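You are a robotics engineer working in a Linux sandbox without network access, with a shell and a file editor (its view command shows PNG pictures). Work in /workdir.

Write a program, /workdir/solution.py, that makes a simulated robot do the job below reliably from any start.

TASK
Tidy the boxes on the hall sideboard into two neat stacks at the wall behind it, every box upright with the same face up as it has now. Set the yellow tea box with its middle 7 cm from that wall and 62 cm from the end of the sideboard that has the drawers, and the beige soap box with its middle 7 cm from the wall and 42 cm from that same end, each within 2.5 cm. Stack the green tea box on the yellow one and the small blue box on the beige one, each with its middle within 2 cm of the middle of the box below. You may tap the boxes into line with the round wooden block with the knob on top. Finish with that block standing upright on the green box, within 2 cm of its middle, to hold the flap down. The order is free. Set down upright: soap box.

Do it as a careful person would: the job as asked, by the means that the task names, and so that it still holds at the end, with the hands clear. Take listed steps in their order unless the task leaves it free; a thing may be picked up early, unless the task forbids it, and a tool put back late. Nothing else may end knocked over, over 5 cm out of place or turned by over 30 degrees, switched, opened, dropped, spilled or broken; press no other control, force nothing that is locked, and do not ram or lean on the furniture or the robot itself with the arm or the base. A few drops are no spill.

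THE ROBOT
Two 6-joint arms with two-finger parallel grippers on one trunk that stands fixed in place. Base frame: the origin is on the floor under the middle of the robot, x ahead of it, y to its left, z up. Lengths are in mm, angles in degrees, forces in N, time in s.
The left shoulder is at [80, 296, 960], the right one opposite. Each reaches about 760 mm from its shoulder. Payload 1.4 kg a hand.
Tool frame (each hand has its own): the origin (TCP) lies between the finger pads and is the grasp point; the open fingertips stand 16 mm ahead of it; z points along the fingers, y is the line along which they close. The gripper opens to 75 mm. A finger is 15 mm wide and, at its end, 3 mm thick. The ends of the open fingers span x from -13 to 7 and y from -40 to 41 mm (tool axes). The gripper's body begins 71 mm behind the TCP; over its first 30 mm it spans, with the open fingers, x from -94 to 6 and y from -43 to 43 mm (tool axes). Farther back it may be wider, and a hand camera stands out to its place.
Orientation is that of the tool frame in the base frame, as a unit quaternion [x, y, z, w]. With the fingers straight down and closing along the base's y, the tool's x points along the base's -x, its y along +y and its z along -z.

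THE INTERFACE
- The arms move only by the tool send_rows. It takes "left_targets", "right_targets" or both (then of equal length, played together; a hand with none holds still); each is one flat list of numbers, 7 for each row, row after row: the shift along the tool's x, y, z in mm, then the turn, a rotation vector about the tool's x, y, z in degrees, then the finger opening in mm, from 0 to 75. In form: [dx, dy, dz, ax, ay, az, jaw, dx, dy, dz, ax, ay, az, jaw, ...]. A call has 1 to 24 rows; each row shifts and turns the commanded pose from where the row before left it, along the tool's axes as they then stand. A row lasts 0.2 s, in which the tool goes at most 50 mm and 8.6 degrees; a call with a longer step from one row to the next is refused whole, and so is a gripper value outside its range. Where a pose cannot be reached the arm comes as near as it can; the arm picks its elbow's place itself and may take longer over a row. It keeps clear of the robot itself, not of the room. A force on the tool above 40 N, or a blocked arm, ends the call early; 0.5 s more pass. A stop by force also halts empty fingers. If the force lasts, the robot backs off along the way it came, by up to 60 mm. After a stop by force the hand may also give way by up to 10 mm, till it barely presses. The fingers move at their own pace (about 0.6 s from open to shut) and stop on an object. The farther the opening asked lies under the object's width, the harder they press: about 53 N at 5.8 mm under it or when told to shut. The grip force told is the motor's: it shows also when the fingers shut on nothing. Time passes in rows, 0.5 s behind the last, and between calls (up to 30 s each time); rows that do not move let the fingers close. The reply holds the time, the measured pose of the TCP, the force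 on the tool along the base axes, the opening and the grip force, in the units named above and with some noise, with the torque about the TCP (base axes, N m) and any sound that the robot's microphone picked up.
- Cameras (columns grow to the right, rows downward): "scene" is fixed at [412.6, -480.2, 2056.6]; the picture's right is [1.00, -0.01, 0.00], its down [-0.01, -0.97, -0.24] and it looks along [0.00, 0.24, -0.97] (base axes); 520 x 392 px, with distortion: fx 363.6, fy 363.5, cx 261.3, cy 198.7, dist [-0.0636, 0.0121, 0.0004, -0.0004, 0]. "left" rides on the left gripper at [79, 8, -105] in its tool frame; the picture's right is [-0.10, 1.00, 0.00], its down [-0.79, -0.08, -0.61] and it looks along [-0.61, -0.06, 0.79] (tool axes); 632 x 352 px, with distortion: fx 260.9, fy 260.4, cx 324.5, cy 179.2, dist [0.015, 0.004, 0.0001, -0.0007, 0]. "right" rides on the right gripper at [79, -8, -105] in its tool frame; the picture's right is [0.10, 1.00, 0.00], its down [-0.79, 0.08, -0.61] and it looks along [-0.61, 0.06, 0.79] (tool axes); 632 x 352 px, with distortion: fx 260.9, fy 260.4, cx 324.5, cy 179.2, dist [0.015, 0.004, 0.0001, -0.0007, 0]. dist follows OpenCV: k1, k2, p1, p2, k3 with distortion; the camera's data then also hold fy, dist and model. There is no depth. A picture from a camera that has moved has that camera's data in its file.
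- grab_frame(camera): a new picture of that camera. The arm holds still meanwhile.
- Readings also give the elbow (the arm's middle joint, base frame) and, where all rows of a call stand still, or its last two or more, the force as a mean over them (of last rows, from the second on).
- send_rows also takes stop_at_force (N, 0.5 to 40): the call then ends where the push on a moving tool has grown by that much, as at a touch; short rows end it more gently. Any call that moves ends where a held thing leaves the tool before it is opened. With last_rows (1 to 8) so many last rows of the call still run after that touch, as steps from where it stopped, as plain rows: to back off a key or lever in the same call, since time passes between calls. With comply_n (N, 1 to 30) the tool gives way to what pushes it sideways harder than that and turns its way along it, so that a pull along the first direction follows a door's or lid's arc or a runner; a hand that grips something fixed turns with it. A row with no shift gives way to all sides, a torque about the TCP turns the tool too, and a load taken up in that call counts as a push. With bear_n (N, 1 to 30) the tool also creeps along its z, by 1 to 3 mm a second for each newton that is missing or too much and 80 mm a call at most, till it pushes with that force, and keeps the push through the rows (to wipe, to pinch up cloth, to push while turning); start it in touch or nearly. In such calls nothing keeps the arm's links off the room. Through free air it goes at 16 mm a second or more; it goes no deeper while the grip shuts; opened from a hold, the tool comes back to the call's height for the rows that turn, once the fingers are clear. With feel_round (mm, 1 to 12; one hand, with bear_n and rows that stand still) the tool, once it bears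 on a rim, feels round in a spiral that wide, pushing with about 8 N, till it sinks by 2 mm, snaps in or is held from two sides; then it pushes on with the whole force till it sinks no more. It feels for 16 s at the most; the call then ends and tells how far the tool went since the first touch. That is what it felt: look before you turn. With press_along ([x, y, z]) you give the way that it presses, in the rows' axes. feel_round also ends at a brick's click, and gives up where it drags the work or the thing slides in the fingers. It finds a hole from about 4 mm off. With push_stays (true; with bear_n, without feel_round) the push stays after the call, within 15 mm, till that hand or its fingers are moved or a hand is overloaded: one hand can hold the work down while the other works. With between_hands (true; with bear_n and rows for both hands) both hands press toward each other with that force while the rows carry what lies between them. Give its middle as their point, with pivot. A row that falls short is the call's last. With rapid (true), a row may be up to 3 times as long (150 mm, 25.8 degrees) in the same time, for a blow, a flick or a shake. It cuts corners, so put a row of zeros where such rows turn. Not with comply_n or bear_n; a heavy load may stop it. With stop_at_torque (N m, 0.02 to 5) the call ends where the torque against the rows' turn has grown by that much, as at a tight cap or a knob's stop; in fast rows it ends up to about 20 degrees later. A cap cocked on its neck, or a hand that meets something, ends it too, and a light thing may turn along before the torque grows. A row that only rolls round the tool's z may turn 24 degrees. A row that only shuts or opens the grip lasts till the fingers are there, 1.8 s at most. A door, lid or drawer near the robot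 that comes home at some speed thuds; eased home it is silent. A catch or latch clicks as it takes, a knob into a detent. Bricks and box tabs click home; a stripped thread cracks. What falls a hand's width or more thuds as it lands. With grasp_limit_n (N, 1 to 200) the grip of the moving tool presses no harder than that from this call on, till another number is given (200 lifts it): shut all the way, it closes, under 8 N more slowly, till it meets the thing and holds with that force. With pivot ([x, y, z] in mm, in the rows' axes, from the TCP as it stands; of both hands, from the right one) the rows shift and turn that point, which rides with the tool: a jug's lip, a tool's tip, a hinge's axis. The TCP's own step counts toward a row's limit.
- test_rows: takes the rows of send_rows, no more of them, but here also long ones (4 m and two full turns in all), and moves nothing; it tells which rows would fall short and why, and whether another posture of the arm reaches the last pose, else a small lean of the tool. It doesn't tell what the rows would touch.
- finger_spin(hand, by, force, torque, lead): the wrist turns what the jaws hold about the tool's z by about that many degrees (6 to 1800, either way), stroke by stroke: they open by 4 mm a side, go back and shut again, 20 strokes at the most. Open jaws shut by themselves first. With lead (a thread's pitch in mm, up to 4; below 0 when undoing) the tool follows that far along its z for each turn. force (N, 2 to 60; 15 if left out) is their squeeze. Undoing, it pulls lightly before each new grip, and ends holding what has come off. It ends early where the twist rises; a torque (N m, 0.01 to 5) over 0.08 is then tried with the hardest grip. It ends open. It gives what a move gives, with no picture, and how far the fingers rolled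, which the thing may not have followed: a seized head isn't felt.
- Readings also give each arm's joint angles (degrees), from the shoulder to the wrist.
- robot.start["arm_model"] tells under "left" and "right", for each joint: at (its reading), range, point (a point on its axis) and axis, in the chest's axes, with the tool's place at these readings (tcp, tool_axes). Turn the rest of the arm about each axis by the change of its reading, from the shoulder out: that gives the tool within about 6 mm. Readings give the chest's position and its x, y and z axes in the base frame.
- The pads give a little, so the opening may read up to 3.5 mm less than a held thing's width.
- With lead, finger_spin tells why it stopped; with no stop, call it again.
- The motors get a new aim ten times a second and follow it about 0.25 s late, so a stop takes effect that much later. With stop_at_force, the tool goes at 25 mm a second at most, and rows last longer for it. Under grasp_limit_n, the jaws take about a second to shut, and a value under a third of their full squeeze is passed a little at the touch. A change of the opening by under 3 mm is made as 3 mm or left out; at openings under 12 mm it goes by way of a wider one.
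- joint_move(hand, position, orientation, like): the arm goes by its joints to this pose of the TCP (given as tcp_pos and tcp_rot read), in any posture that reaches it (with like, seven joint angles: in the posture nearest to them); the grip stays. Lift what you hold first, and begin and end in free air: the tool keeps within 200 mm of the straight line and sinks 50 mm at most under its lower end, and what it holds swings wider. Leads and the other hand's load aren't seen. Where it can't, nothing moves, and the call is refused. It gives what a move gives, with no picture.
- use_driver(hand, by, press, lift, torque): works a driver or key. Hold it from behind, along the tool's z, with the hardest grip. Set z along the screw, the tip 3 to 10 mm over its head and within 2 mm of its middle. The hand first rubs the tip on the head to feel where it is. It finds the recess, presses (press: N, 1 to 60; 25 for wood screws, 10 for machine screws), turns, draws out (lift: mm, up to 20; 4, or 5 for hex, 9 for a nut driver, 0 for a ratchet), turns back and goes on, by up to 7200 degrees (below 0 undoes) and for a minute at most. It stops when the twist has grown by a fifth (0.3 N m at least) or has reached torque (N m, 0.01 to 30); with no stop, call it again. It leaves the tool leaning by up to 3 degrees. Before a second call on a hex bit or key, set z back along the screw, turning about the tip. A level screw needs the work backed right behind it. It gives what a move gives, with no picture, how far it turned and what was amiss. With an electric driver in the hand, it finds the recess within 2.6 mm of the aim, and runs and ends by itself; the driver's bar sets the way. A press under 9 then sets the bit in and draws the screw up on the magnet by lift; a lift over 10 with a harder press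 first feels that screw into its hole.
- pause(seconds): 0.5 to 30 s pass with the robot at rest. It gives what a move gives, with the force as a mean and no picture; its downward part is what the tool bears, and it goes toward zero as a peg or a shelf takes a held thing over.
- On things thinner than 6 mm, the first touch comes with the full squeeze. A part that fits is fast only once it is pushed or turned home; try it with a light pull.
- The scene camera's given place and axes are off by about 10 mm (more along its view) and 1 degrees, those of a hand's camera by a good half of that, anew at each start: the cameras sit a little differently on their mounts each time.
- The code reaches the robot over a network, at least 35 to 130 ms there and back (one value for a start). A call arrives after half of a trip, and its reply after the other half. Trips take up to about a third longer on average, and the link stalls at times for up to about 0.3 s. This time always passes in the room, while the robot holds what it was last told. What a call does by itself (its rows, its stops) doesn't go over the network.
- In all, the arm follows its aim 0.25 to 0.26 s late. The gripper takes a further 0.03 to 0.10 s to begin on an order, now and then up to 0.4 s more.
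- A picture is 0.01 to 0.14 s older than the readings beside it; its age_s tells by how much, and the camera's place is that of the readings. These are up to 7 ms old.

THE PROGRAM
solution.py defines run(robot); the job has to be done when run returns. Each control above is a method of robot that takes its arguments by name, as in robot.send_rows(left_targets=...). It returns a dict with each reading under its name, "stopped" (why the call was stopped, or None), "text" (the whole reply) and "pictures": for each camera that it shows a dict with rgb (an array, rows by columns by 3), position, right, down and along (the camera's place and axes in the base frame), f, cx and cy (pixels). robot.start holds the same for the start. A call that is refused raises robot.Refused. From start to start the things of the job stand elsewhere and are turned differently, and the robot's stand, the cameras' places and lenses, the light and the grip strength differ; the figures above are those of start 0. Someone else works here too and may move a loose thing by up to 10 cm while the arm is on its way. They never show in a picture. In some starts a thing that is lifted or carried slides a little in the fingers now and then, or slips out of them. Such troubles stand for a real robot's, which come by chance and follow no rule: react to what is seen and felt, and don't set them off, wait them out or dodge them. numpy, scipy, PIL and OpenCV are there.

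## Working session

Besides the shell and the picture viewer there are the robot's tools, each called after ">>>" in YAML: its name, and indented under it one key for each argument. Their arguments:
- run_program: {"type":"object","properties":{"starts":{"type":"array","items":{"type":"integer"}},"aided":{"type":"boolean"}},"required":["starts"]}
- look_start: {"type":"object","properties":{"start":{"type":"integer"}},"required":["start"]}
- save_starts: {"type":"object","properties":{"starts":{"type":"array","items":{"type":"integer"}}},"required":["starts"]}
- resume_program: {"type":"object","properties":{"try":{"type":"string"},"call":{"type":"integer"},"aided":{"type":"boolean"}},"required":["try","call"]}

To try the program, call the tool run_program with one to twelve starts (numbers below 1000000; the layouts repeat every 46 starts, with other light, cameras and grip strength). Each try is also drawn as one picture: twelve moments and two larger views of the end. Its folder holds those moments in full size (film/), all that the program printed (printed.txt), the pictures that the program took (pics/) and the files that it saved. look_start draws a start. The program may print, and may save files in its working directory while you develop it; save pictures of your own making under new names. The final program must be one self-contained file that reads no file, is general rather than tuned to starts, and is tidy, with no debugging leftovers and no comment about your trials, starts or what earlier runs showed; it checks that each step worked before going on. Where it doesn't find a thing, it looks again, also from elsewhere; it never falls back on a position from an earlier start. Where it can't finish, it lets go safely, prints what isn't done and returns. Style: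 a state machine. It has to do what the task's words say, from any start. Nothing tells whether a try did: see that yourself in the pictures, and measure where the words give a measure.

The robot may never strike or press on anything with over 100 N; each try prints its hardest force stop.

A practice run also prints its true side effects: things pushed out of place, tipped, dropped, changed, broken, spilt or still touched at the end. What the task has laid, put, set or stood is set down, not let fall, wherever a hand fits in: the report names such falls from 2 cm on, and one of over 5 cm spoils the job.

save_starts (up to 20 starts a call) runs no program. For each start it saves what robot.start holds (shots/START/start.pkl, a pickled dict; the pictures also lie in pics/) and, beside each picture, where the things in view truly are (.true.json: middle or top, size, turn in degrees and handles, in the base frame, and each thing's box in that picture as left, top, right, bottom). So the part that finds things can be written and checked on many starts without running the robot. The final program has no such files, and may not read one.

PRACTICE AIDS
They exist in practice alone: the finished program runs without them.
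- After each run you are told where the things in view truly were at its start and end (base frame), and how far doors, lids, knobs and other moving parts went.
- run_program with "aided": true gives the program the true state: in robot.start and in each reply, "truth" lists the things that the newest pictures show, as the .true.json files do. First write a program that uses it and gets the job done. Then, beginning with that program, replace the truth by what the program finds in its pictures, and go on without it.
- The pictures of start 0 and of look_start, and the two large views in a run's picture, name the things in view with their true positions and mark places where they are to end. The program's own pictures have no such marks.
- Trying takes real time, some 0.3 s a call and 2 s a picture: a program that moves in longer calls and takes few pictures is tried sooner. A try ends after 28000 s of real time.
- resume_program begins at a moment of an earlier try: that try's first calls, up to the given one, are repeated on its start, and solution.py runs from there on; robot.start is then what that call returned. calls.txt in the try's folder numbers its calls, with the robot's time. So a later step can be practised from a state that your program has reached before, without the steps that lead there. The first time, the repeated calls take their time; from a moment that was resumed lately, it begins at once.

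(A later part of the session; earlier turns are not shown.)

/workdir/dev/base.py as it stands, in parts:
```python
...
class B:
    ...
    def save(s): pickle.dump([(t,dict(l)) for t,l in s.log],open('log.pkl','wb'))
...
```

>>> run_program:
  starts: [156,157,158,159,160,161,40,41,42,43,44,45]
  aided: false

```text
start 156: the program ran to its end; ended at 433 s after 260 calls; force stops 0; side effects: none; picture: runs/023_start156/film.png
truly, at the start (base frame, mm): camomile box middle [454.0, -87.0, 926.0], turned -180.0 degrees; hall sideboard top [530.0, 100.0, 890.0], turned -180.0 degrees; mint tea box middle [462.0, 46.0, 926.0], turned -180.0 degrees; laundry soap bar middle [523.0, 173.0, 920.0], turned -90.0 degrees; dye box middle [451.0, 377.0, 940.0], turned -90.0 degrees; grater pusher middle [370.0, 139.0, 941.0], turned 52.0 degrees; hall bulb drawer middle [465.0, 400.0, 731.0], slid to 0.0 (shut 0.0, open 210.0); hall cupboard right door middle [356.0, -302.0, 482.0], turned to 0.0 degrees (shut 0.0, open 105.0); hall linen drawer middle [465.0, 400.0, 498.0], slid to 0.0 (shut 0.0, open 210.0)
truly, at the end (base frame, mm): camomile box middle [678.0, 39.0, 926.0], turned 179.0 degrees; hall sideboard top [530.0, 100.0, 890.0], turned -180.0 degrees; mint tea box middle [674.0, 40.0, 998.0], turned -180.0 degrees; laundry soap bar middle [678.0, 242.0, 920.0], turned 0.0 degrees; dye box middle [681.0, 241.0, 1000.0], turned -180.0 degrees; grater pusher middle [679.0, 39.0, 1085.0], turned 91.0 degrees; hall bulb drawer middle [465.0, 400.0, 731.0], slid to 0.0 (shut 0.0, open 210.0)
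truly, parts that move: hall bulb drawer slides from 0 (shut) to 210 (open) mm: 0 at the start, 0 to 0 on the way, 0 at the end; hall cupboard right door turns from 0 (shut) to 105 (open) degrees: 0 at the start, 0 to 0 on the way, 0 at the end; hall linen drawer slides from 0 (shut) to 210 (open) mm: 0 at the start, 0 to 0 on the way, 0 at the end; hall light switch turns from -8 (shut) to 8 (open) degrees: 8 at the start, 8 to 8 on the way, 8 at the end; hall cupboard left door turns from 0 (shut) to 105 (open) degrees: 0 at the start, 0 to 0 on the way, 0 at the end

start 157: the program ran to its end; ended at 501 s after 285 calls; force stops 0; side effects: none; picture: runs/023_start157/film.png
truly, at the start (base frame, mm): camomile box middle [466.0, -275.0, 926.0], turned -180.0 degrees; mint tea box middle [465.0, -178.0, 926.0], turned -180.0 degrees; laundry soap bar middle [528.0, -75.0, 920.0], turned -90.0 degrees; dye box middle [462.0, 173.0, 940.0], turned -90.0 degrees; grater pusher middle [456.0, 39.0, 941.0], turned 6.0 degrees; hall bulb drawer middle [465.0, 200.0, 731.0], slid to 0.0 (shut 0.0, open 210.0); hall cupboard right door middle [356.0, -502.0, 482.0], turned to 0.0 degrees (shut 0.0, open 105.0); hall linen drawer middle [465.0, 200.0, 498.0], slid to 0.0 (shut 0.0, open 210.0)
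truly, at the end (base frame, mm): camomile box middle [674.0, -157.0, 926.0], turned -178.0 degrees; hall sideboard top [530.0, -100.0, 890.0], turned -180.0 degrees; mint tea box middle [674.0, -157.0, 998.0], turned -179.0 degrees; laundry soap bar middle [686.0, 31.0, 920.0], turned 0.0 degrees; dye box middle [686.0, 31.0, 1000.0], turned 0.0 degrees; grater pusher middle [675.0, -157.0, 1085.0], turned -15.0 degrees
truly, parts that move: hall bulb drawer slides from 0 (shut) to 210 (open) mm: 0 at the start, 0 to 0 on the way, 0 at the end; hall cupboard right door turns from 0 (shut) to 105 (open) degrees: 0 at the start, 0 to 0 on the way, 0 at the end; hall linen drawer slides from 0 (shut) to 210 (open) mm: 0 at the start, 0 to 0 on the way, 0 at the end

start 158: the program ran to its end; ended at 477 s after 284 calls; force stops 0; side effects: none; picture: runs/023_start158/film.png
truly, at the start (base frame, mm): camomile box middle [478.0, -207.0, 926.0], turned -180.0 degrees; hall sideboard top [530.0, 0.0, 890.0], turned -180.0 degrees; mint tea box middle [488.0, -44.0, 926.0], turned -180.0 degrees; laundry soap bar middle [569.0, 181.0, 920.0], turned -90.0 degrees; dye box middle [475.0, 264.0, 940.0], turned -90.0 degrees; grater pusher middle [368.0, 99.0, 941.0], turned 37.0 degrees; hall bulb drawer middle [465.0, 300.0, 731.0], slid to 0.0 (shut 0.0, open 210.0); moth paper box middle [423.0, -259.0, 560.0], turned -92.0 degrees; moth paper box middle [482.0, -254.0, 560.0], turned -91.0 degrees; hall linen drawer middle [465.0, 300.0, 498.0], slid to 0.0 (shut 0.0, open 210.0); hall cupboard left door middle [356.0, -102.0, 482.0], turned to 0.0 degrees (shut 0.0, open 105.0); hall cupboard right door middle [356.0, -402.0, 482.0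], turned to 0.0 degrees (shut 0.0, open 105.0)
truly, at the end (base frame, mm): camomile box middle [678.0, -59.0, 926.0], turned -180.0 degrees; hall sideboard top [530.0, 0.0, 890.0], turned -180.0 degrees; mint tea box middle [678.0, -60.0, 998.0], turned -179.0 degrees; laundry soap bar middle [679.0, 140.0, 920.0], turned 0.0 degrees; dye box middle [677.0, 139.0, 1000.0], turned 0.0 degrees; grater pusher middle [677.0, -61.0, 1085.0], turned 6.0 degrees
truly, parts that move: hall bulb drawer slides from 0 (shut) to 210 (open) mm: 0 at the start, 0 to 0 on the way, 0 at the end; hall linen drawer slides from 0 (shut) to 210 (open) mm: 0 at the start, 0 to 0 on the way, 0 at the end; hall cupboard left door turns from 0 (shut) to 105 (open) degrees: 0 at the start, 0 to 0 on the way, 0 at the end; hall cupboard right door turns from 0 (shut) to 105 (open) degrees: 0 at the start, 0 to 0 on the way, 0 at the end

start 159: the program ran to its end; ended at 440 s after 265 calls; force stops 0; side effects: none; picture: runs/023_start159/film.png
truly, at the start (base frame, mm): camomile box middle [481.0, -218.0, 926.0], turned -180.0 degrees; hall sideboard top [530.0, 0.0, 890.0], turned -180.0 degrees; mint tea box middle [466.0, -50.0, 926.0], turned -180.0 degrees; laundry soap bar middle [593.0, 146.0, 920.0], turned -90.0 degrees; dye box middle [485.0, 249.0, 940.0], turned -90.0 degrees; grater pusher middle [440.0, 48.0, 941.0], turned -26.0 degrees; hall bulb drawer middle [465.0, 300.0, 731.0], slid to 0.0 (shut 0.0, open 210.0); moth paper box middle [423.0, -259.0, 560.0], turned -92.0 degrees; moth paper box middle [482.0, -254.0, 560.0], turned -91.0 degrees; hall linen drawer middle [465.0, 300.0, 498.0], slid to 0.0 (shut 0.0, open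 210.0); hall cupboard left door middle [356.0, -102.0, 482.0], turned to 0.0 degrees (shut 0.0, open 105.0); hall cupboard right door middle [356.0, -402.0, 482.0], turned to 0.0 degrees (shut 0.0, open 105.0)
truly, at the end (base frame, mm): camomile box middle [681.0, -58.0, 926.0], turned -178.0 degrees; hall sideboard top [530.0, 0.0, 890.0], turned -180.0 degrees; mint tea box middle [679.0, -61.0, 998.0], turned -179.0 degrees; laundry soap bar middle [682.0, 140.0, 920.0], turned 0.0 degrees; dye box middle [683.0, 139.0, 1000.0], turned 0.0 degrees; grater pusher middle [677.0, -62.0, 1085.0], turned -14.0 degrees
truly, parts that move: hall bulb drawer slides from 0 (shut) to 210 (open) mm: 0 at the start, 0 to 0 on the way, 0 at the end; hall linen drawer slides from 0 (shut) to 210 (open) mm: 0 at the start, 0 to 0 on the way, 0 at the end; hall cupboard left door turns from 0 (shut) to 105 (open) degrees: 0 at the start, 0 to 0 on the way, 0 at the end; hall cupboard right door turns from 0 (shut) to 105 (open) degrees: 0 at the start, 0 to 0 on the way, 0 at the end; hall light switch turns from -8 (shut) to 8 (open) degrees: 8 at the start, 8 to 8 on the way, 8 at the end

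start 160: the program ran to its end; ended at 462 s after 266 calls; force stops 0; side effects: none; picture: runs/023_start160/film.png
truly, at the start (base frame, mm): camomile box middle [468.0, -136.0, 926.0], turned -180.0 degrees; hall sideboard top [530.0, 100.0, 890.0], turned -180.0 degrees; mint tea box middle [459.0, 65.0, 926.0], turned -180.0 degrees; laundry soap bar middle [576.0, 240.0, 920.0], turned -90.0 degrees; dye box middle [457.0, 345.0, 940.0], turned -90.0 degrees; grater pusher middle [353.0, 127.0, 941.0], turned -87.0 degrees; hall bulb drawer middle [465.0, 400.0, 731.0], slid to 0.0 (shut 0.0, open 210.0); hall cupboard right door middle [356.0, -302.0, 482.0], turned to 0.0 degrees (shut 0.0, open 105.0); hall linen drawer middle [465.0, 400.0, 498.0], slid to 0.0 (shut 0.0, open 210.0)
truly, at the end (base frame, mm): camomile box middle [677.0, 40.0, 926.0], turned 179.0 degrees; hall sideboard top [530.0, 100.0, 890.0], turned -180.0 degrees; mint tea box middle [674.0, 39.0, 998.0], turned 180.0 degrees; laundry soap bar middle [676.0, 237.0, 920.0], turned 0.0 degrees; dye box middle [676.0, 236.0, 1000.0], turned 179.0 degrees; grater pusher middle [673.0, 41.0, 1085.0], turned -58.0 degrees; hall bulb drawer middle [465.0, 400.0, 731.0], slid to 0.0 (shut 0.0, open 210.0)
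truly, parts that move: hall bulb drawer slides from 0 (shut) to 210 (open) mm: 0 at the start, 0 to 0 on the way, 0 at the end; hall cupboard right door turns from 0 (shut) to 105 (open) degrees: 0 at the start, 0 to 0 on the way, 0 at the end; hall linen drawer slides from 0 (shut) to 210 (open) mm: 0 at the start, 0 to 0 on the way, 0 at the end; hall light switch turns from -8 (shut) to 8 (open) degrees: 8 at the start, 8 to 8 on the way, 8 at the end; hall cupboard left door turns from 0 (shut) to 105 (open) degrees: 0 at the start, 0 to 0 on the way, 0 at the end

start 161: the program ran to its end; ended at 486 s after 278 calls; force stops 0; side effects: none; picture: runs/023_start161/film.png
truly, at the start (base frame, mm): camomile box middle [477.0, -228.0, 926.0], turned -180.0 degrees; hall sideboard top [530.0, 0.0, 890.0], turned -180.0 degrees; mint tea box middle [478.0, -105.0, 926.0], turned -180.0 degrees; laundry soap bar middle [520.0, 248.0, 920.0], turned -90.0 degrees; dye box middle [470.0, 240.0, 940.0], turned -90.0 degrees; grater pusher middle [369.0, -89.0, 941.0], turned -10.0 degrees; hall bulb drawer middle [465.0, 300.0, 731.0], slid to 0.0 (shut 0.0, open 210.0); moth paper box middle [423.0, -259.0, 560.0], turned -92.0 degrees; moth paper box middle [482.0, -254.0, 560.0], turned -91.0 degrees; hall linen drawer middle [465.0, 300.0, 498.0], slid to 0.0 (shut 0.0, open 210.0); hall cupboard left door middle [356.0, -102.0, 482.0], turned to 0.0 degrees (shut 0.0, open 105.0); hall cupboard right door middle [356.0, -402.0, 482.0], turned to 0.0 degrees (shut 0.0, open 105.0)
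truly, at the end (base frame, mm): camomile box middle [678.0, -58.0, 926.0], turned -179.0 degrees; hall sideboard top [530.0, 0.0, 890.0], turned -180.0 degrees; mint tea box middle [680.0, -59.0, 998.0], turned -179.0 degrees; laundry soap bar middle [677.0, 139.0, 920.0], turned -179.0 degrees; dye box middle [677.0, 138.0, 1000.0], turned -180.0 degrees; grater pusher middle [680.0, -59.0, 1085.0], turned -36.0 degrees
truly, parts that move: hall bulb drawer slides from 0 (shut) to 210 (open) mm: 0 at the start, 0 to 0 on the way, 0 at the end; hall linen drawer slides from 0 (shut) to 210 (open) mm: 0 at the start, 0 to 0 on the way, 0 at the end; hall cupboard left door turns from 0 (shut) to 105 (open) degrees: 0 at the start, 0 to 0 on the way, 0 at the end; hall cupboard right door turns from 0 (shut) to 105 (open) degrees: 0 at the start, 0 to 0 on the way, 0 at the end; hall light switch turns from -8 (shut) to 8 (open) degrees: 8 at the start, 8 to 8 on the way, 8 at the end

start 40: the program ran to its end; ended at 394 s after 234 calls; force stops 0; side effects: none; picture: runs/023_start40/film.png
truly, at the start (base frame, mm): camomile box middle [450.0, -264.0, 926.0], turned -180.0 degrees; hall sideboard top [530.0, -100.0, 890.0], turned -180.0 degrees; mint tea box middle [477.0, -156.0, 926.0], turned -180.0 degrees; laundry soap bar middle [592.0, 21.0, 920.0], turned -90.0 degrees; dye box middle [458.0, 171.0, 940.0], turned -90.0 degrees; grater pusher middle [392.0, -66.0, 941.0], turned 176.0 degrees; hall bulb drawer middle [465.0, 200.0, 731.0], slid to 0.0 (shut 0.0, open 210.0); moth paper box middle [423.0, -359.0, 560.0], turned -92.0 degrees; moth paper box middle [482.0, -354.0, 560.0], turned -91.0 degrees; hall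 linen drawer middle [465.0, 200.0, 498.0], slid to 0.0 (shut 0.0, open 210.0); hall cupboard right door middle [356.0, -502.0, 482.0], turned to 0.0 degrees (shut 0.0, open 105.0); hall cupboard left door middle [356.0, -202.0, 482.0], turned to 0.0 degrees (shut 0.0, open 105.0)
truly, at the end (base frame, mm): camomile box middle [680.0, -158.0, 926.0], turned -179.0 degrees; hall sideboard top [530.0, -100.0, 890.0], turned -180.0 degrees; mint tea box middle [682.0, -160.0, 998.0], turned -180.0 degrees; laundry soap bar middle [675.0, 37.0, 920.0], turned -1.0 degrees; dye box middle [669.0, 37.0, 1000.0], turned -1.0 degrees; grater pusher middle [683.0, -160.0, 1085.0], turned 160.0 degrees
truly, parts that move: hall bulb drawer slides from 0 (shut) to 210 (open) mm: 0 at the start, 0 to 0 on the way, 0 at the end; hall linen drawer slides from 0 (shut) to 210 (open) mm: 0 at the start, 0 to 0 on the way, 0 at the end; hall cupboard right door turns from 0 (shut) to 105 (open) degrees: 0 at the start, 0 to 0 on the way, 0 at the end; hall cupboard left door turns from 0 (shut) to 105 (open) degrees: 0 at the start, 0 to 0 on the way, 0 at the end

start 41: the program ran to its end; ended at 361 s after 232 calls; force stops 0; side effects: none; picture: runs/023_start41/film.png
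truly, at the start (base frame, mm): camomile box middle [476.0, -223.0, 926.0], turned -180.0 degrees; hall sideboard top [530.0, 0.0, 890.0], turned -180.0 degrees; mint tea box middle [479.0, -57.0, 926.0], turned -180.0 degrees; laundry soap bar middle [488.0, 36.0, 920.0], turned -90.0 degrees; dye box middle [489.0, 247.0, 940.0], turned -90.0 degrees; grater pusher middle [376.0, 142.0, 941.0], turned 15.0 degrees; hall bulb drawer middle [465.0, 300.0, 731.0], slid to 0.0 (shut 0.0, open 210.0); moth paper box middle [423.0, -259.0, 560.0], turned -92.0 degrees; moth paper box middle [482.0, -254.0, 560.0], turned -91.0 degrees; hall linen drawer middle [465.0, 300.0, 498.0], slid to 0.0 (shut 0.0, open 210.0); hall cupboard left door middle [356.0, -102.0, 482.0], turned to 0.0 degrees (shut 0.0, open 105.0); hall cupboard right door middle [356.0, -402.0, 482.0], turned to 0.0 degrees (shut 0.0, open 105.0)
truly, at the end (base frame, mm): camomile box middle [679.0, -58.0, 926.0], turned -179.0 degrees; hall sideboard top [530.0, 0.0, 890.0], turned -180.0 degrees; mint tea box middle [680.0, -58.0, 998.0], turned -180.0 degrees; laundry soap bar middle [678.0, 140.0, 920.0], turned 0.0 degrees; dye box middle [679.0, 140.0, 1000.0], turned 0.0 degrees; grater pusher middle [682.0, -61.0, 1085.0], turned -19.0 degrees; hall bulb drawer middle [465.0, 300.0, 731.0], slid to 0.0 (shut 0.0, open 210.0)
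truly, parts that move: hall bulb drawer slides from 0 (shut) to 210 (open) mm: 0 at the start, 0 to 0 on the way, 0 at the end; hall linen drawer slides from 0 (shut) to 210 (open) mm: 0 at the start, 0 to 0 on the way, 0 at the end; hall cupboard left door turns from 0 (shut) to 105 (open) degrees: 0 at the start, 0 to 0 on the way, 0 at the end; hall cupboard right door turns from 0 (shut) to 105 (open) degrees: 0 at the start, 0 to 0 on the way, 0 at the end; hall light switch turns from -8 (shut) to 8 (open) degrees: 8 at the start, 8 to 8 on the way, 8 at the end

start 42: the program ran to its end; ended at 460 s after 265 calls; force stops 0; side effects: none; picture: runs/023_start42/film.png
truly, at the start (base frame, mm): camomile box middle [484.0, -274.0, 926.0], turned -180.0 degrees; mint tea box middle [470.0, -152.0, 926.0], turned -180.0 degrees; laundry soap bar middle [574.0, -1.0, 920.0], turned -90.0 degrees; dye box middle [479.0, 160.0, 940.0], turned -90.0 degrees; grater pusher middle [465.0, -57.0, 941.0], turned 110.0 degrees; hall bulb drawer middle [465.0, 200.0, 731.0], slid to 0.0 (shut 0.0, open 210.0); hall cupboard right door middle [356.0, -502.0, 482.0], turned to 0.0 degrees (shut 0.0, open 105.0); hall linen drawer middle [465.0, 200.0, 498.0], slid to 0.0 (shut 0.0, open 210.0)
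truly, at the end (base frame, mm): camomile box middle [680.0, -159.0, 926.0], turned -180.0 degrees; hall sideboard top [530.0, -100.0, 890.0], turned -180.0 degrees; mint tea box middle [682.0, -159.0, 998.0], turned -180.0 degrees; laundry soap bar middle [673.0, 38.0, 920.0], turned -1.0 degrees; dye box middle [670.0, 37.0, 1000.0], turned -1.0 degrees; grater pusher middle [684.0, -160.0, 1085.0], turned 139.0 degrees
truly, parts that move: hall bulb drawer slides from 0 (shut) to 210 (open) mm: 0 at the start, 0 to 0 on the way, 0 at the end; hall cupboard right door turns from 0 (shut) to 105 (open) degrees: 0 at the start, 0 to 0 on the way, 0 at the end; hall linen drawer slides from 0 (shut) to 210 (open) mm: 0 at the start, 0 to 0 on the way, 0 at the end; hall cupboard left door turns from 0 (shut) to 105 (open) degrees: 0 at the start, 0 to 0 on the way, 0 at the end

start 43: the program ran to its end; ended at 455 s after 259 calls; force stops 0; side effects: none; picture: runs/023_start43/film.png
truly, at the start (base frame, mm): camomile box middle [470.0, -386.0, 926.0], turned -180.0 degrees; hall sideboard top [530.0, -150.0, 890.0], turned -180.0 degrees; mint tea box middle [454.0, -230.0, 926.0], turned -180.0 degrees; laundry soap bar middle [579.0, 59.0, 920.0], turned -90.0 degrees; dye box middle [451.0, 87.0, 940.0], turned -90.0 degrees; grater pusher middle [472.0, -39.0, 941.0], turned -7.0 degrees; hall bulb drawer middle [465.0, 150.0, 731.0], slid to 0.0 (shut 0.0, open 210.0); moth paper box middle [423.0, -409.0, 560.0], turned -92.0 degrees; moth paper box middle [482.0, -404.0, 560.0], turned -91.0 degrees; hall cupboard left door middle [356.0, -252.0, 482.0], turned to 0.0 degrees (shut 0.0, open 105.0); hall linen drawer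 middle [465.0, 150.0, 498.0], slid to 0.0 (shut 0.0, open 210.0); hall cupboard right door middle [356.0, -552.0, 482.0], turned to 0.0 degrees (shut 0.0, open 105.0)
truly, at the end (base frame, mm): camomile box middle [675.0, -208.0, 926.0], turned -180.0 degrees; hall sideboard top [530.0, -150.0, 890.0], turned -180.0 degrees; mint tea box middle [675.0, -209.0, 998.0], turned 180.0 degrees; laundry soap bar middle [680.0, -12.0, 920.0], turned 0.0 degrees; dye box middle [680.0, -24.0, 1000.0], turned 0.0 degrees; grater pusher middle [677.0, -208.0, 1085.0], turned -2.0 degrees
truly, parts that move: hall bulb drawer slides from 0 (shut) to 210 (open) mm: 0 at the start, 0 to 0 on the way, 0 at the end; hall cupboard left door turns from 0 (shut) to 105 (open) degrees: 0 at the start, 0 to 0 on the way, 0 at the end; hall linen drawer slides from 0 (shut) to 210 (open) mm: 0 at the start, 0 to 0 on the way, 0 at the end; hall cupboard right door turns from 0 (shut) to 105 (open) degrees: 0 at the start, 0 to 0 on the way, 0 at the end

start 44: the program ran to its end; ended at 450 s after 263 calls; force stops 0; side effects: none; picture: runs/023_start44/film.png
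truly, at the start (base frame, mm): camomile box middle [456.0, -130.0, 926.0], turned -180.0 degrees; hall sideboard top [530.0, 100.0, 890.0], turned -180.0 degrees; mint tea box middle [452.0, -4.0, 926.0], turned -180.0 degrees; laundry soap bar middle [526.0, 289.0, 920.0], turned -90.0 degrees; dye box middle [469.0, 322.0, 940.0], turned -90.0 degrees; grater pusher middle [377.0, 169.0, 941.0], turned -55.0 degrees; hall bulb drawer middle [465.0, 400.0, 731.0], slid to 0.0 (shut 0.0, open 210.0); hall cupboard right door middle [356.0, -302.0, 482.0], turned to 0.0 degrees (shut 0.0, open 105.0); hall linen drawer middle [465.0, 400.0, 498.0], slid to 0.0 (shut 0.0, open 210.0)
truly, at the end (base frame, mm): camomile box middle [673.0, 39.0, 926.0], turned 180.0 degrees; hall sideboard top [530.0, 100.0, 890.0], turned -180.0 degrees; mint tea box middle [674.0, 39.0, 998.0], turned -180.0 degrees; laundry soap bar middle [674.0, 241.0, 920.0], turned -179.0 degrees; dye box middle [672.0, 241.0, 1000.0], turned -179.0 degrees; grater pusher middle [674.0, 39.0, 1085.0], turned -99.0 degrees; hall bulb drawer middle [465.0, 400.0, 731.0], slid to 0.0 (shut 0.0, open 210.0)
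truly, parts that move: hall bulb drawer slides from 0 (shut) to 210 (open) mm: 0 at the start, 0 to 0 on the way, 0 at the end; hall cupboard right door turns from 0 (shut) to 105 (open) degrees: 0 at the start, 0 to 0 on the way, 0 at the end; hall linen drawer slides from 0 (shut) to 210 (open) mm: 0 at the start, 0 to 0 on the way, 0 at the end

start 45: the program ran to its end; ended at 495 s after 299 calls; force stops 0; side effects: none; picture: runs/023_start45/film.png
truly, at the start (base frame, mm): camomile box middle [472.0, -203.0, 926.0], turned -180.0 degrees; hall sideboard top [530.0, 0.0, 890.0], turned -180.0 degrees; mint tea box middle [485.0, -40.0, 926.0], turned -180.0 degrees; laundry soap bar middle [414.0, 262.0, 920.0], turned -90.0 degrees; dye box middle [482.0, 270.0, 940.0], turned -90.0 degrees; grater pusher middle [545.0, 70.0, 941.0], turned -123.0 degrees; hall bulb drawer middle [465.0, 300.0, 731.0], slid to 0.0 (shut 0.0, open 210.0); moth paper box middle [423.0, -259.0, 560.0], turned -92.0 degrees; moth paper box middle [482.0, -254.0, 560.0], turned -91.0 degrees; hall cupboard left door middle [356.0, -102.0, 482.0], turned to 0.0 degrees (shut 0.0, open 105.0); hall linen drawer middle [465.0, 300.0, 498.0], slid to 0.0 (shut 0.0, open 210.0); hall cupboard right door middle [356.0, -402.0, 482.0], turned to 0.0 degrees (shut 0.0, open 105.0)
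truly, at the end (base frame, mm): camomile box middle [681.0, -56.0, 926.0], turned -179.0 degrees; hall sideboard top [530.0, 0.0, 890.0], turned -180.0 degrees; mint tea box middle [689.0, -55.0, 998.0], turned -179.0 degrees; laundry soap bar middle [672.0, 138.0, 920.0], turned -179.0 degrees; dye box middle [665.0, 137.0, 1000.0], turned 0.0 degrees; grater pusher middle [693.0, -50.0, 1085.0], turned -110.0 degrees; hall bulb drawer middle [465.0, 300.0, 731.0], slid to 0.0 (shut 0.0, open 210.0)
truly, parts that move: hall bulb drawer slides from 0 (shut) to 210 (open) mm: 0 at the start, 0 to 0 on the way, 0 at the end; hall cupboard left door turns from 0 (shut) to 105 (open) degrees: 0 at the start, 0 to 0 on the way, 0 at the end; hall linen drawer slides from 0 (shut) to 210 (open) mm: 0 at the start, 0 to 0 on the way, 0 at the end; hall cupboard right door turns from 0 (shut) to 105 (open) degrees: 0 at the start, 0 to 0 on the way, 0 at the end
```

```bash
cd /workdir && cmp solution.py sol_023_final.py && python - <<'E'
import numpy as np
# start: drawer(x,y), yellow, green, soap, blue, block (true end positions as reported)
R={156:((465,400),(678,39,926),(674,40,998),(678,242,920),(681,241,1000),(679,39,1085)),
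157:((465,200),(674,-157,926),(674,-157,998),(686,31,920),(686,31,1000),(675,-157,1085)),
158:((465,300),(678,-59,926),(678,-60,998),(679,140,920),(677,139,1000),(677,-61,1085)),
159:((465,300),(681,-58,926),(679,-61,998),(682,140,920),(683,139,1000),(677,-62,1085)),
160:((465,400),(677,40,926),(674,39,998),(676,237,920),(676,236,1000),(673,41,1085)),
161:((465,300),(678,-58,926),(680,-59,998),(677,139,920),(677,138,1000),(680,-59,1085)),
40:((465,200),(680,-158,926),(682,-160,998),(675,37,920),(669,37,1000),(683,-160,1085)),
41:((465,300),(679,-58,926),(680,-58,998),(678,140,920),(679,140,1000),(682,-61,1085)),
42:((465,200),(680,-159,926),(682,-159,998),(673,38,920),(670,37,1000),(684,-160,1085)),
43:((465,150),(675,-208,926),(675,-209,998),(680,-12,920),(680,-24,1000),(677,-208,1085)),
44:((465,400),(673,39,926),(674,39,998),(674,241,920),(672,241,1000),(674,39,1085)),
45:((465,300),(681,-56,926),(689,-55,998),(672,138,920),(665,137,1000),(693,-50,1085))}
n=lambda a,b:float(np.hypot(a[0]-b[0],a[1]-b[1]))
for s,(d,y,g,so,b,k) in R.items():
    e=[n(y,(d[0]+215,d[1]-360)),n(so,(d[0]+215,d[1]-160)),n(g,y),n(b,so),n(k,g)]
    z=(y[2],g[2],so[2],b[2],k[2])==(926,998,920,1000,1085)
    print(s,'yellow %.0f soap %.0f | green %.0f blue %.0f block %.0f'%tuple(e),'heights ok' if z else 'HEIGHT','OK' if z and max(e[:2])<=25 and max(e[2:])<=20 else 'FAIL')
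E
for d in runs/023_*; do echo "$d: printed=[$(cat $d/printed.txt 2>/dev/null | head -c 200)]"; done; ls runs/023_start43 runs/023_start43/film; head -20 runs/023_start43/calls.txt | cut -c1-200
```

```text
156 yellow 2 soap 3 | green 4 blue 3 block 5 heights ok OK
157 yellow 7 soap 11 | green 0 blue 0 block 1 heights ok OK
158 yellow 2 soap 1 | green 1 blue 2 block 1 heights ok OK
159 yellow 2 soap 2 | green 4 blue 1 block 2 heights ok OK
160 yellow 3 soap 5 | green 3 blue 1 block 2 heights ok OK
161 yellow 3 soap 3 | green 2 blue 1 block 0 heights ok OK
40 yellow 2 soap 6 | green 3 blue 6 block 1 heights ok OK
41 yellow 2 soap 2 | green 1 blue 1 block 4 heights ok OK
42 yellow 1 soap 7 | green 2 blue 3 block 2 heights ok OK
43 yellow 5 soap 2 | green 1 blue 12 block 2 heights ok OK
44 yellow 7 soap 6 | green 1 blue 2 block 0 heights ok OK
45 yellow 4 soap 8 | green 8 blue 7 block 6 heights ok OK
runs/023_start156: printed=[]
runs/023_start157: printed=[]
runs/023_start158: printed=[]
runs/023_start159: printed=[]
runs/023_start160: printed=[]
runs/023_start161: printed=[]
runs/023_start40: printed=[]
runs/023_start41: printed=[]
runs/023_start42: printed=[]
runs/023_start43: printed=[]
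runs/023_start44: printed=[]
runs/023_start45: printed=[]
runs/023_start43:
calls.txt
film
film.png
pics
printed.txt
solution.py

runs/023_start43/film:
00_0s.png
01_39s.png
02_87s.png
03_127s.png
04_173s.png
05_238s.png
06_284s.png
07_316s.png
08_340s.png
09_378s.png
10_408s.png
11_455s.png
1 2.5 s send_rows
2 5.8 s send_rows
3 6.6 s joint_move
4 9.0 s send_rows
5 12.5 s send_rows
6 13.3 s joint_move
7 13.4 s grab_frame
8 15.3 s grab_frame
9 18.7 s send_rows
10 18.8 s grab_frame
11 22.2 s send_rows
12 23.0 s joint_move
13 23.1 s grab_frame
14 25.8 s send_rows
15 25.9 s grab_frame
16 29.2 s send_rows
17 29.3 s grab_frame
18 31.9 s send_rows
19 32.8 s joint_move
20 33.0 s grab_frame
```

View /workdir/runs/023_start43/film.png

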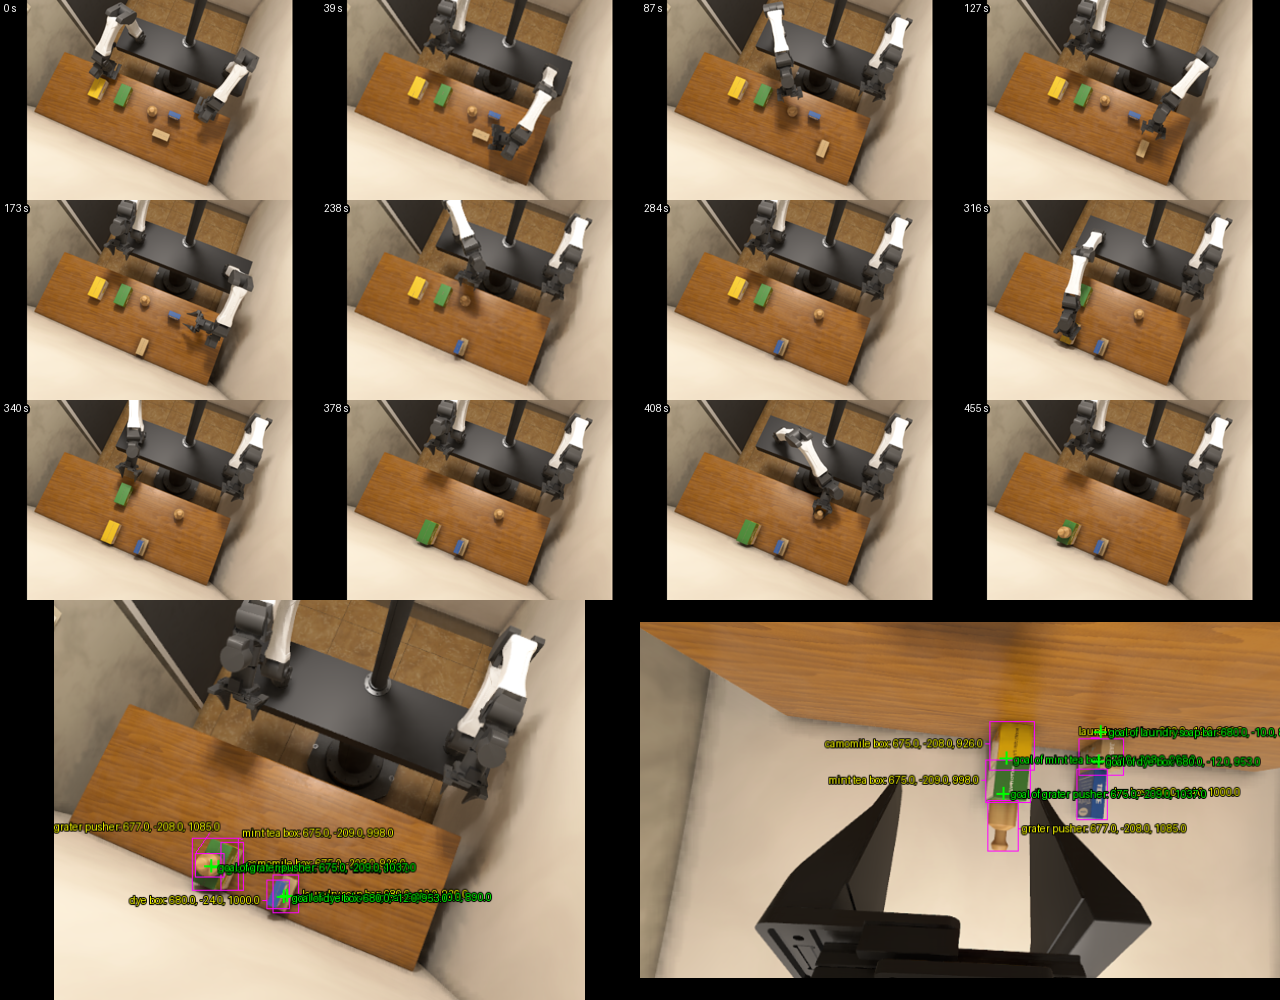

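View /workdir/runs/023_start45/film.png

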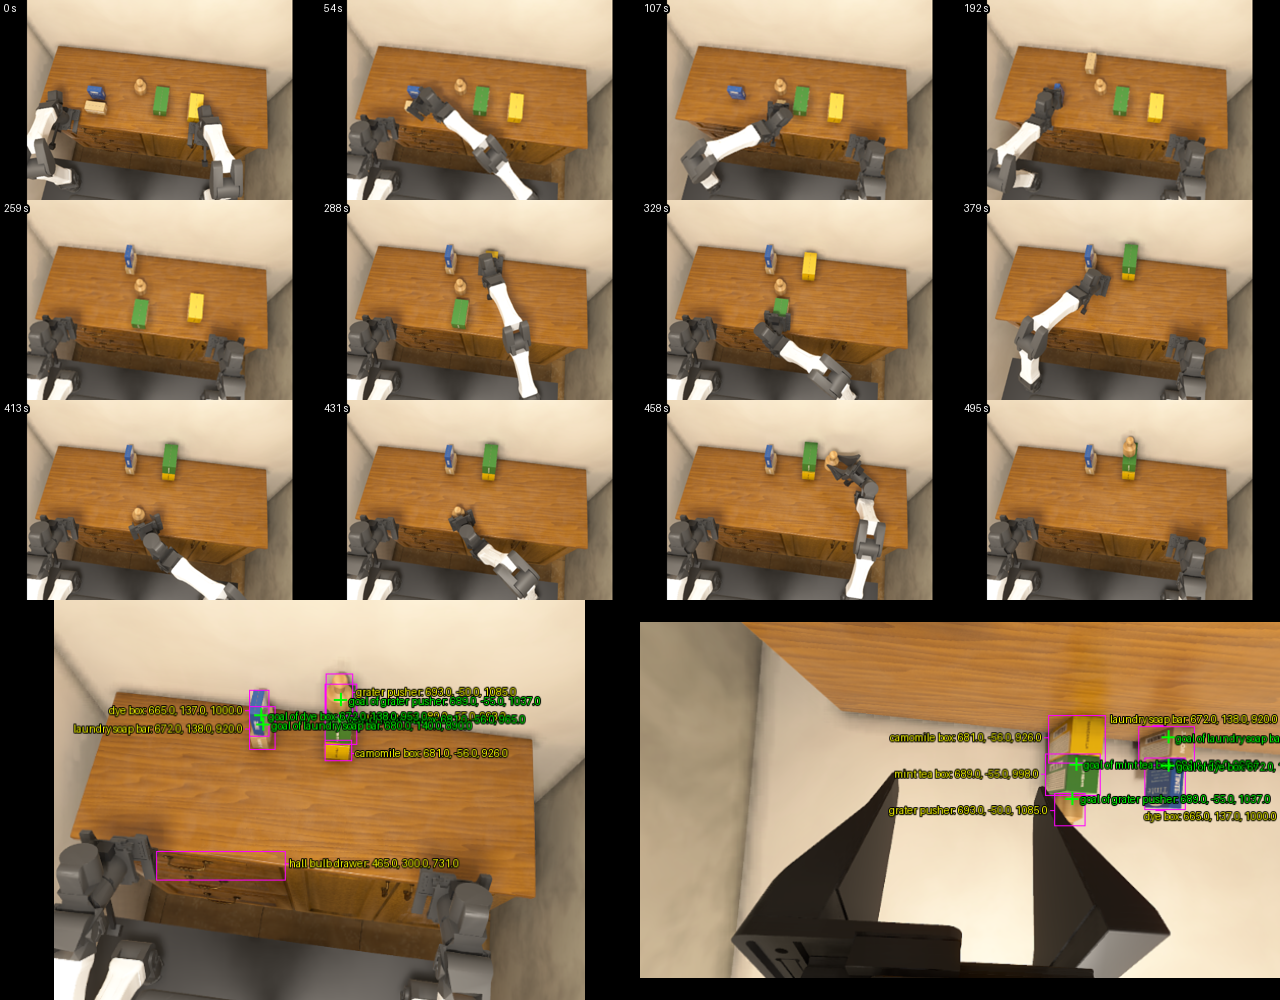

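```bash
cd /workdir && python - <<'E'
from PIL import Image,ImageDraw
S=[156,157,158,159,160,161,40,41,42,44]
for part,ss in enumerate((S[:4],S[4:7],S[7:])):
    W=Image.new('RGB',(1280*2,1000*2 if len(ss)>2 else 1000))
    for i,s in enumerate(ss):
        im=Image.open(f'runs/023_start{s}/film.png').convert('RGB')
        ImageDraw.Draw(im).text((600,602),f'START {s}',fill=(255,255,255),font_size=26)
        W.paste(im,(1280*(i%2),1000*(i//2)))
    W.resize((1920,1500),Image.LANCZOS).save(f'/tmp/final_{part}.png')
E
ls runs/023_start43/pics | head -8; ls runs/023_start43/pics | wc -l; cat runs/023_start43/pics/$(ls runs/023_start43/pics | grep json | sed -n 5p) | head -c 600
```

```text
000_left.json
000_left.png
000_right.json
000_right.png
000_scene.json
000_scene.png
009_scene.json
009_scene.png
224
{"position": [143.1, 307.6, 1081.3], "right": [0.0672, 0.995, 0.0734], "down": [0.0367, -0.0761, 0.9965], "along": [0.997, -0.0643, -0.0416], "f": 260.9, "cx": 324.5, "cy": 179.2, "fy": 260.4, "dist": [0.015, 0.004, 0.0001, -0.0007, 0], "model": "radial", "age_s": 0.04}
```

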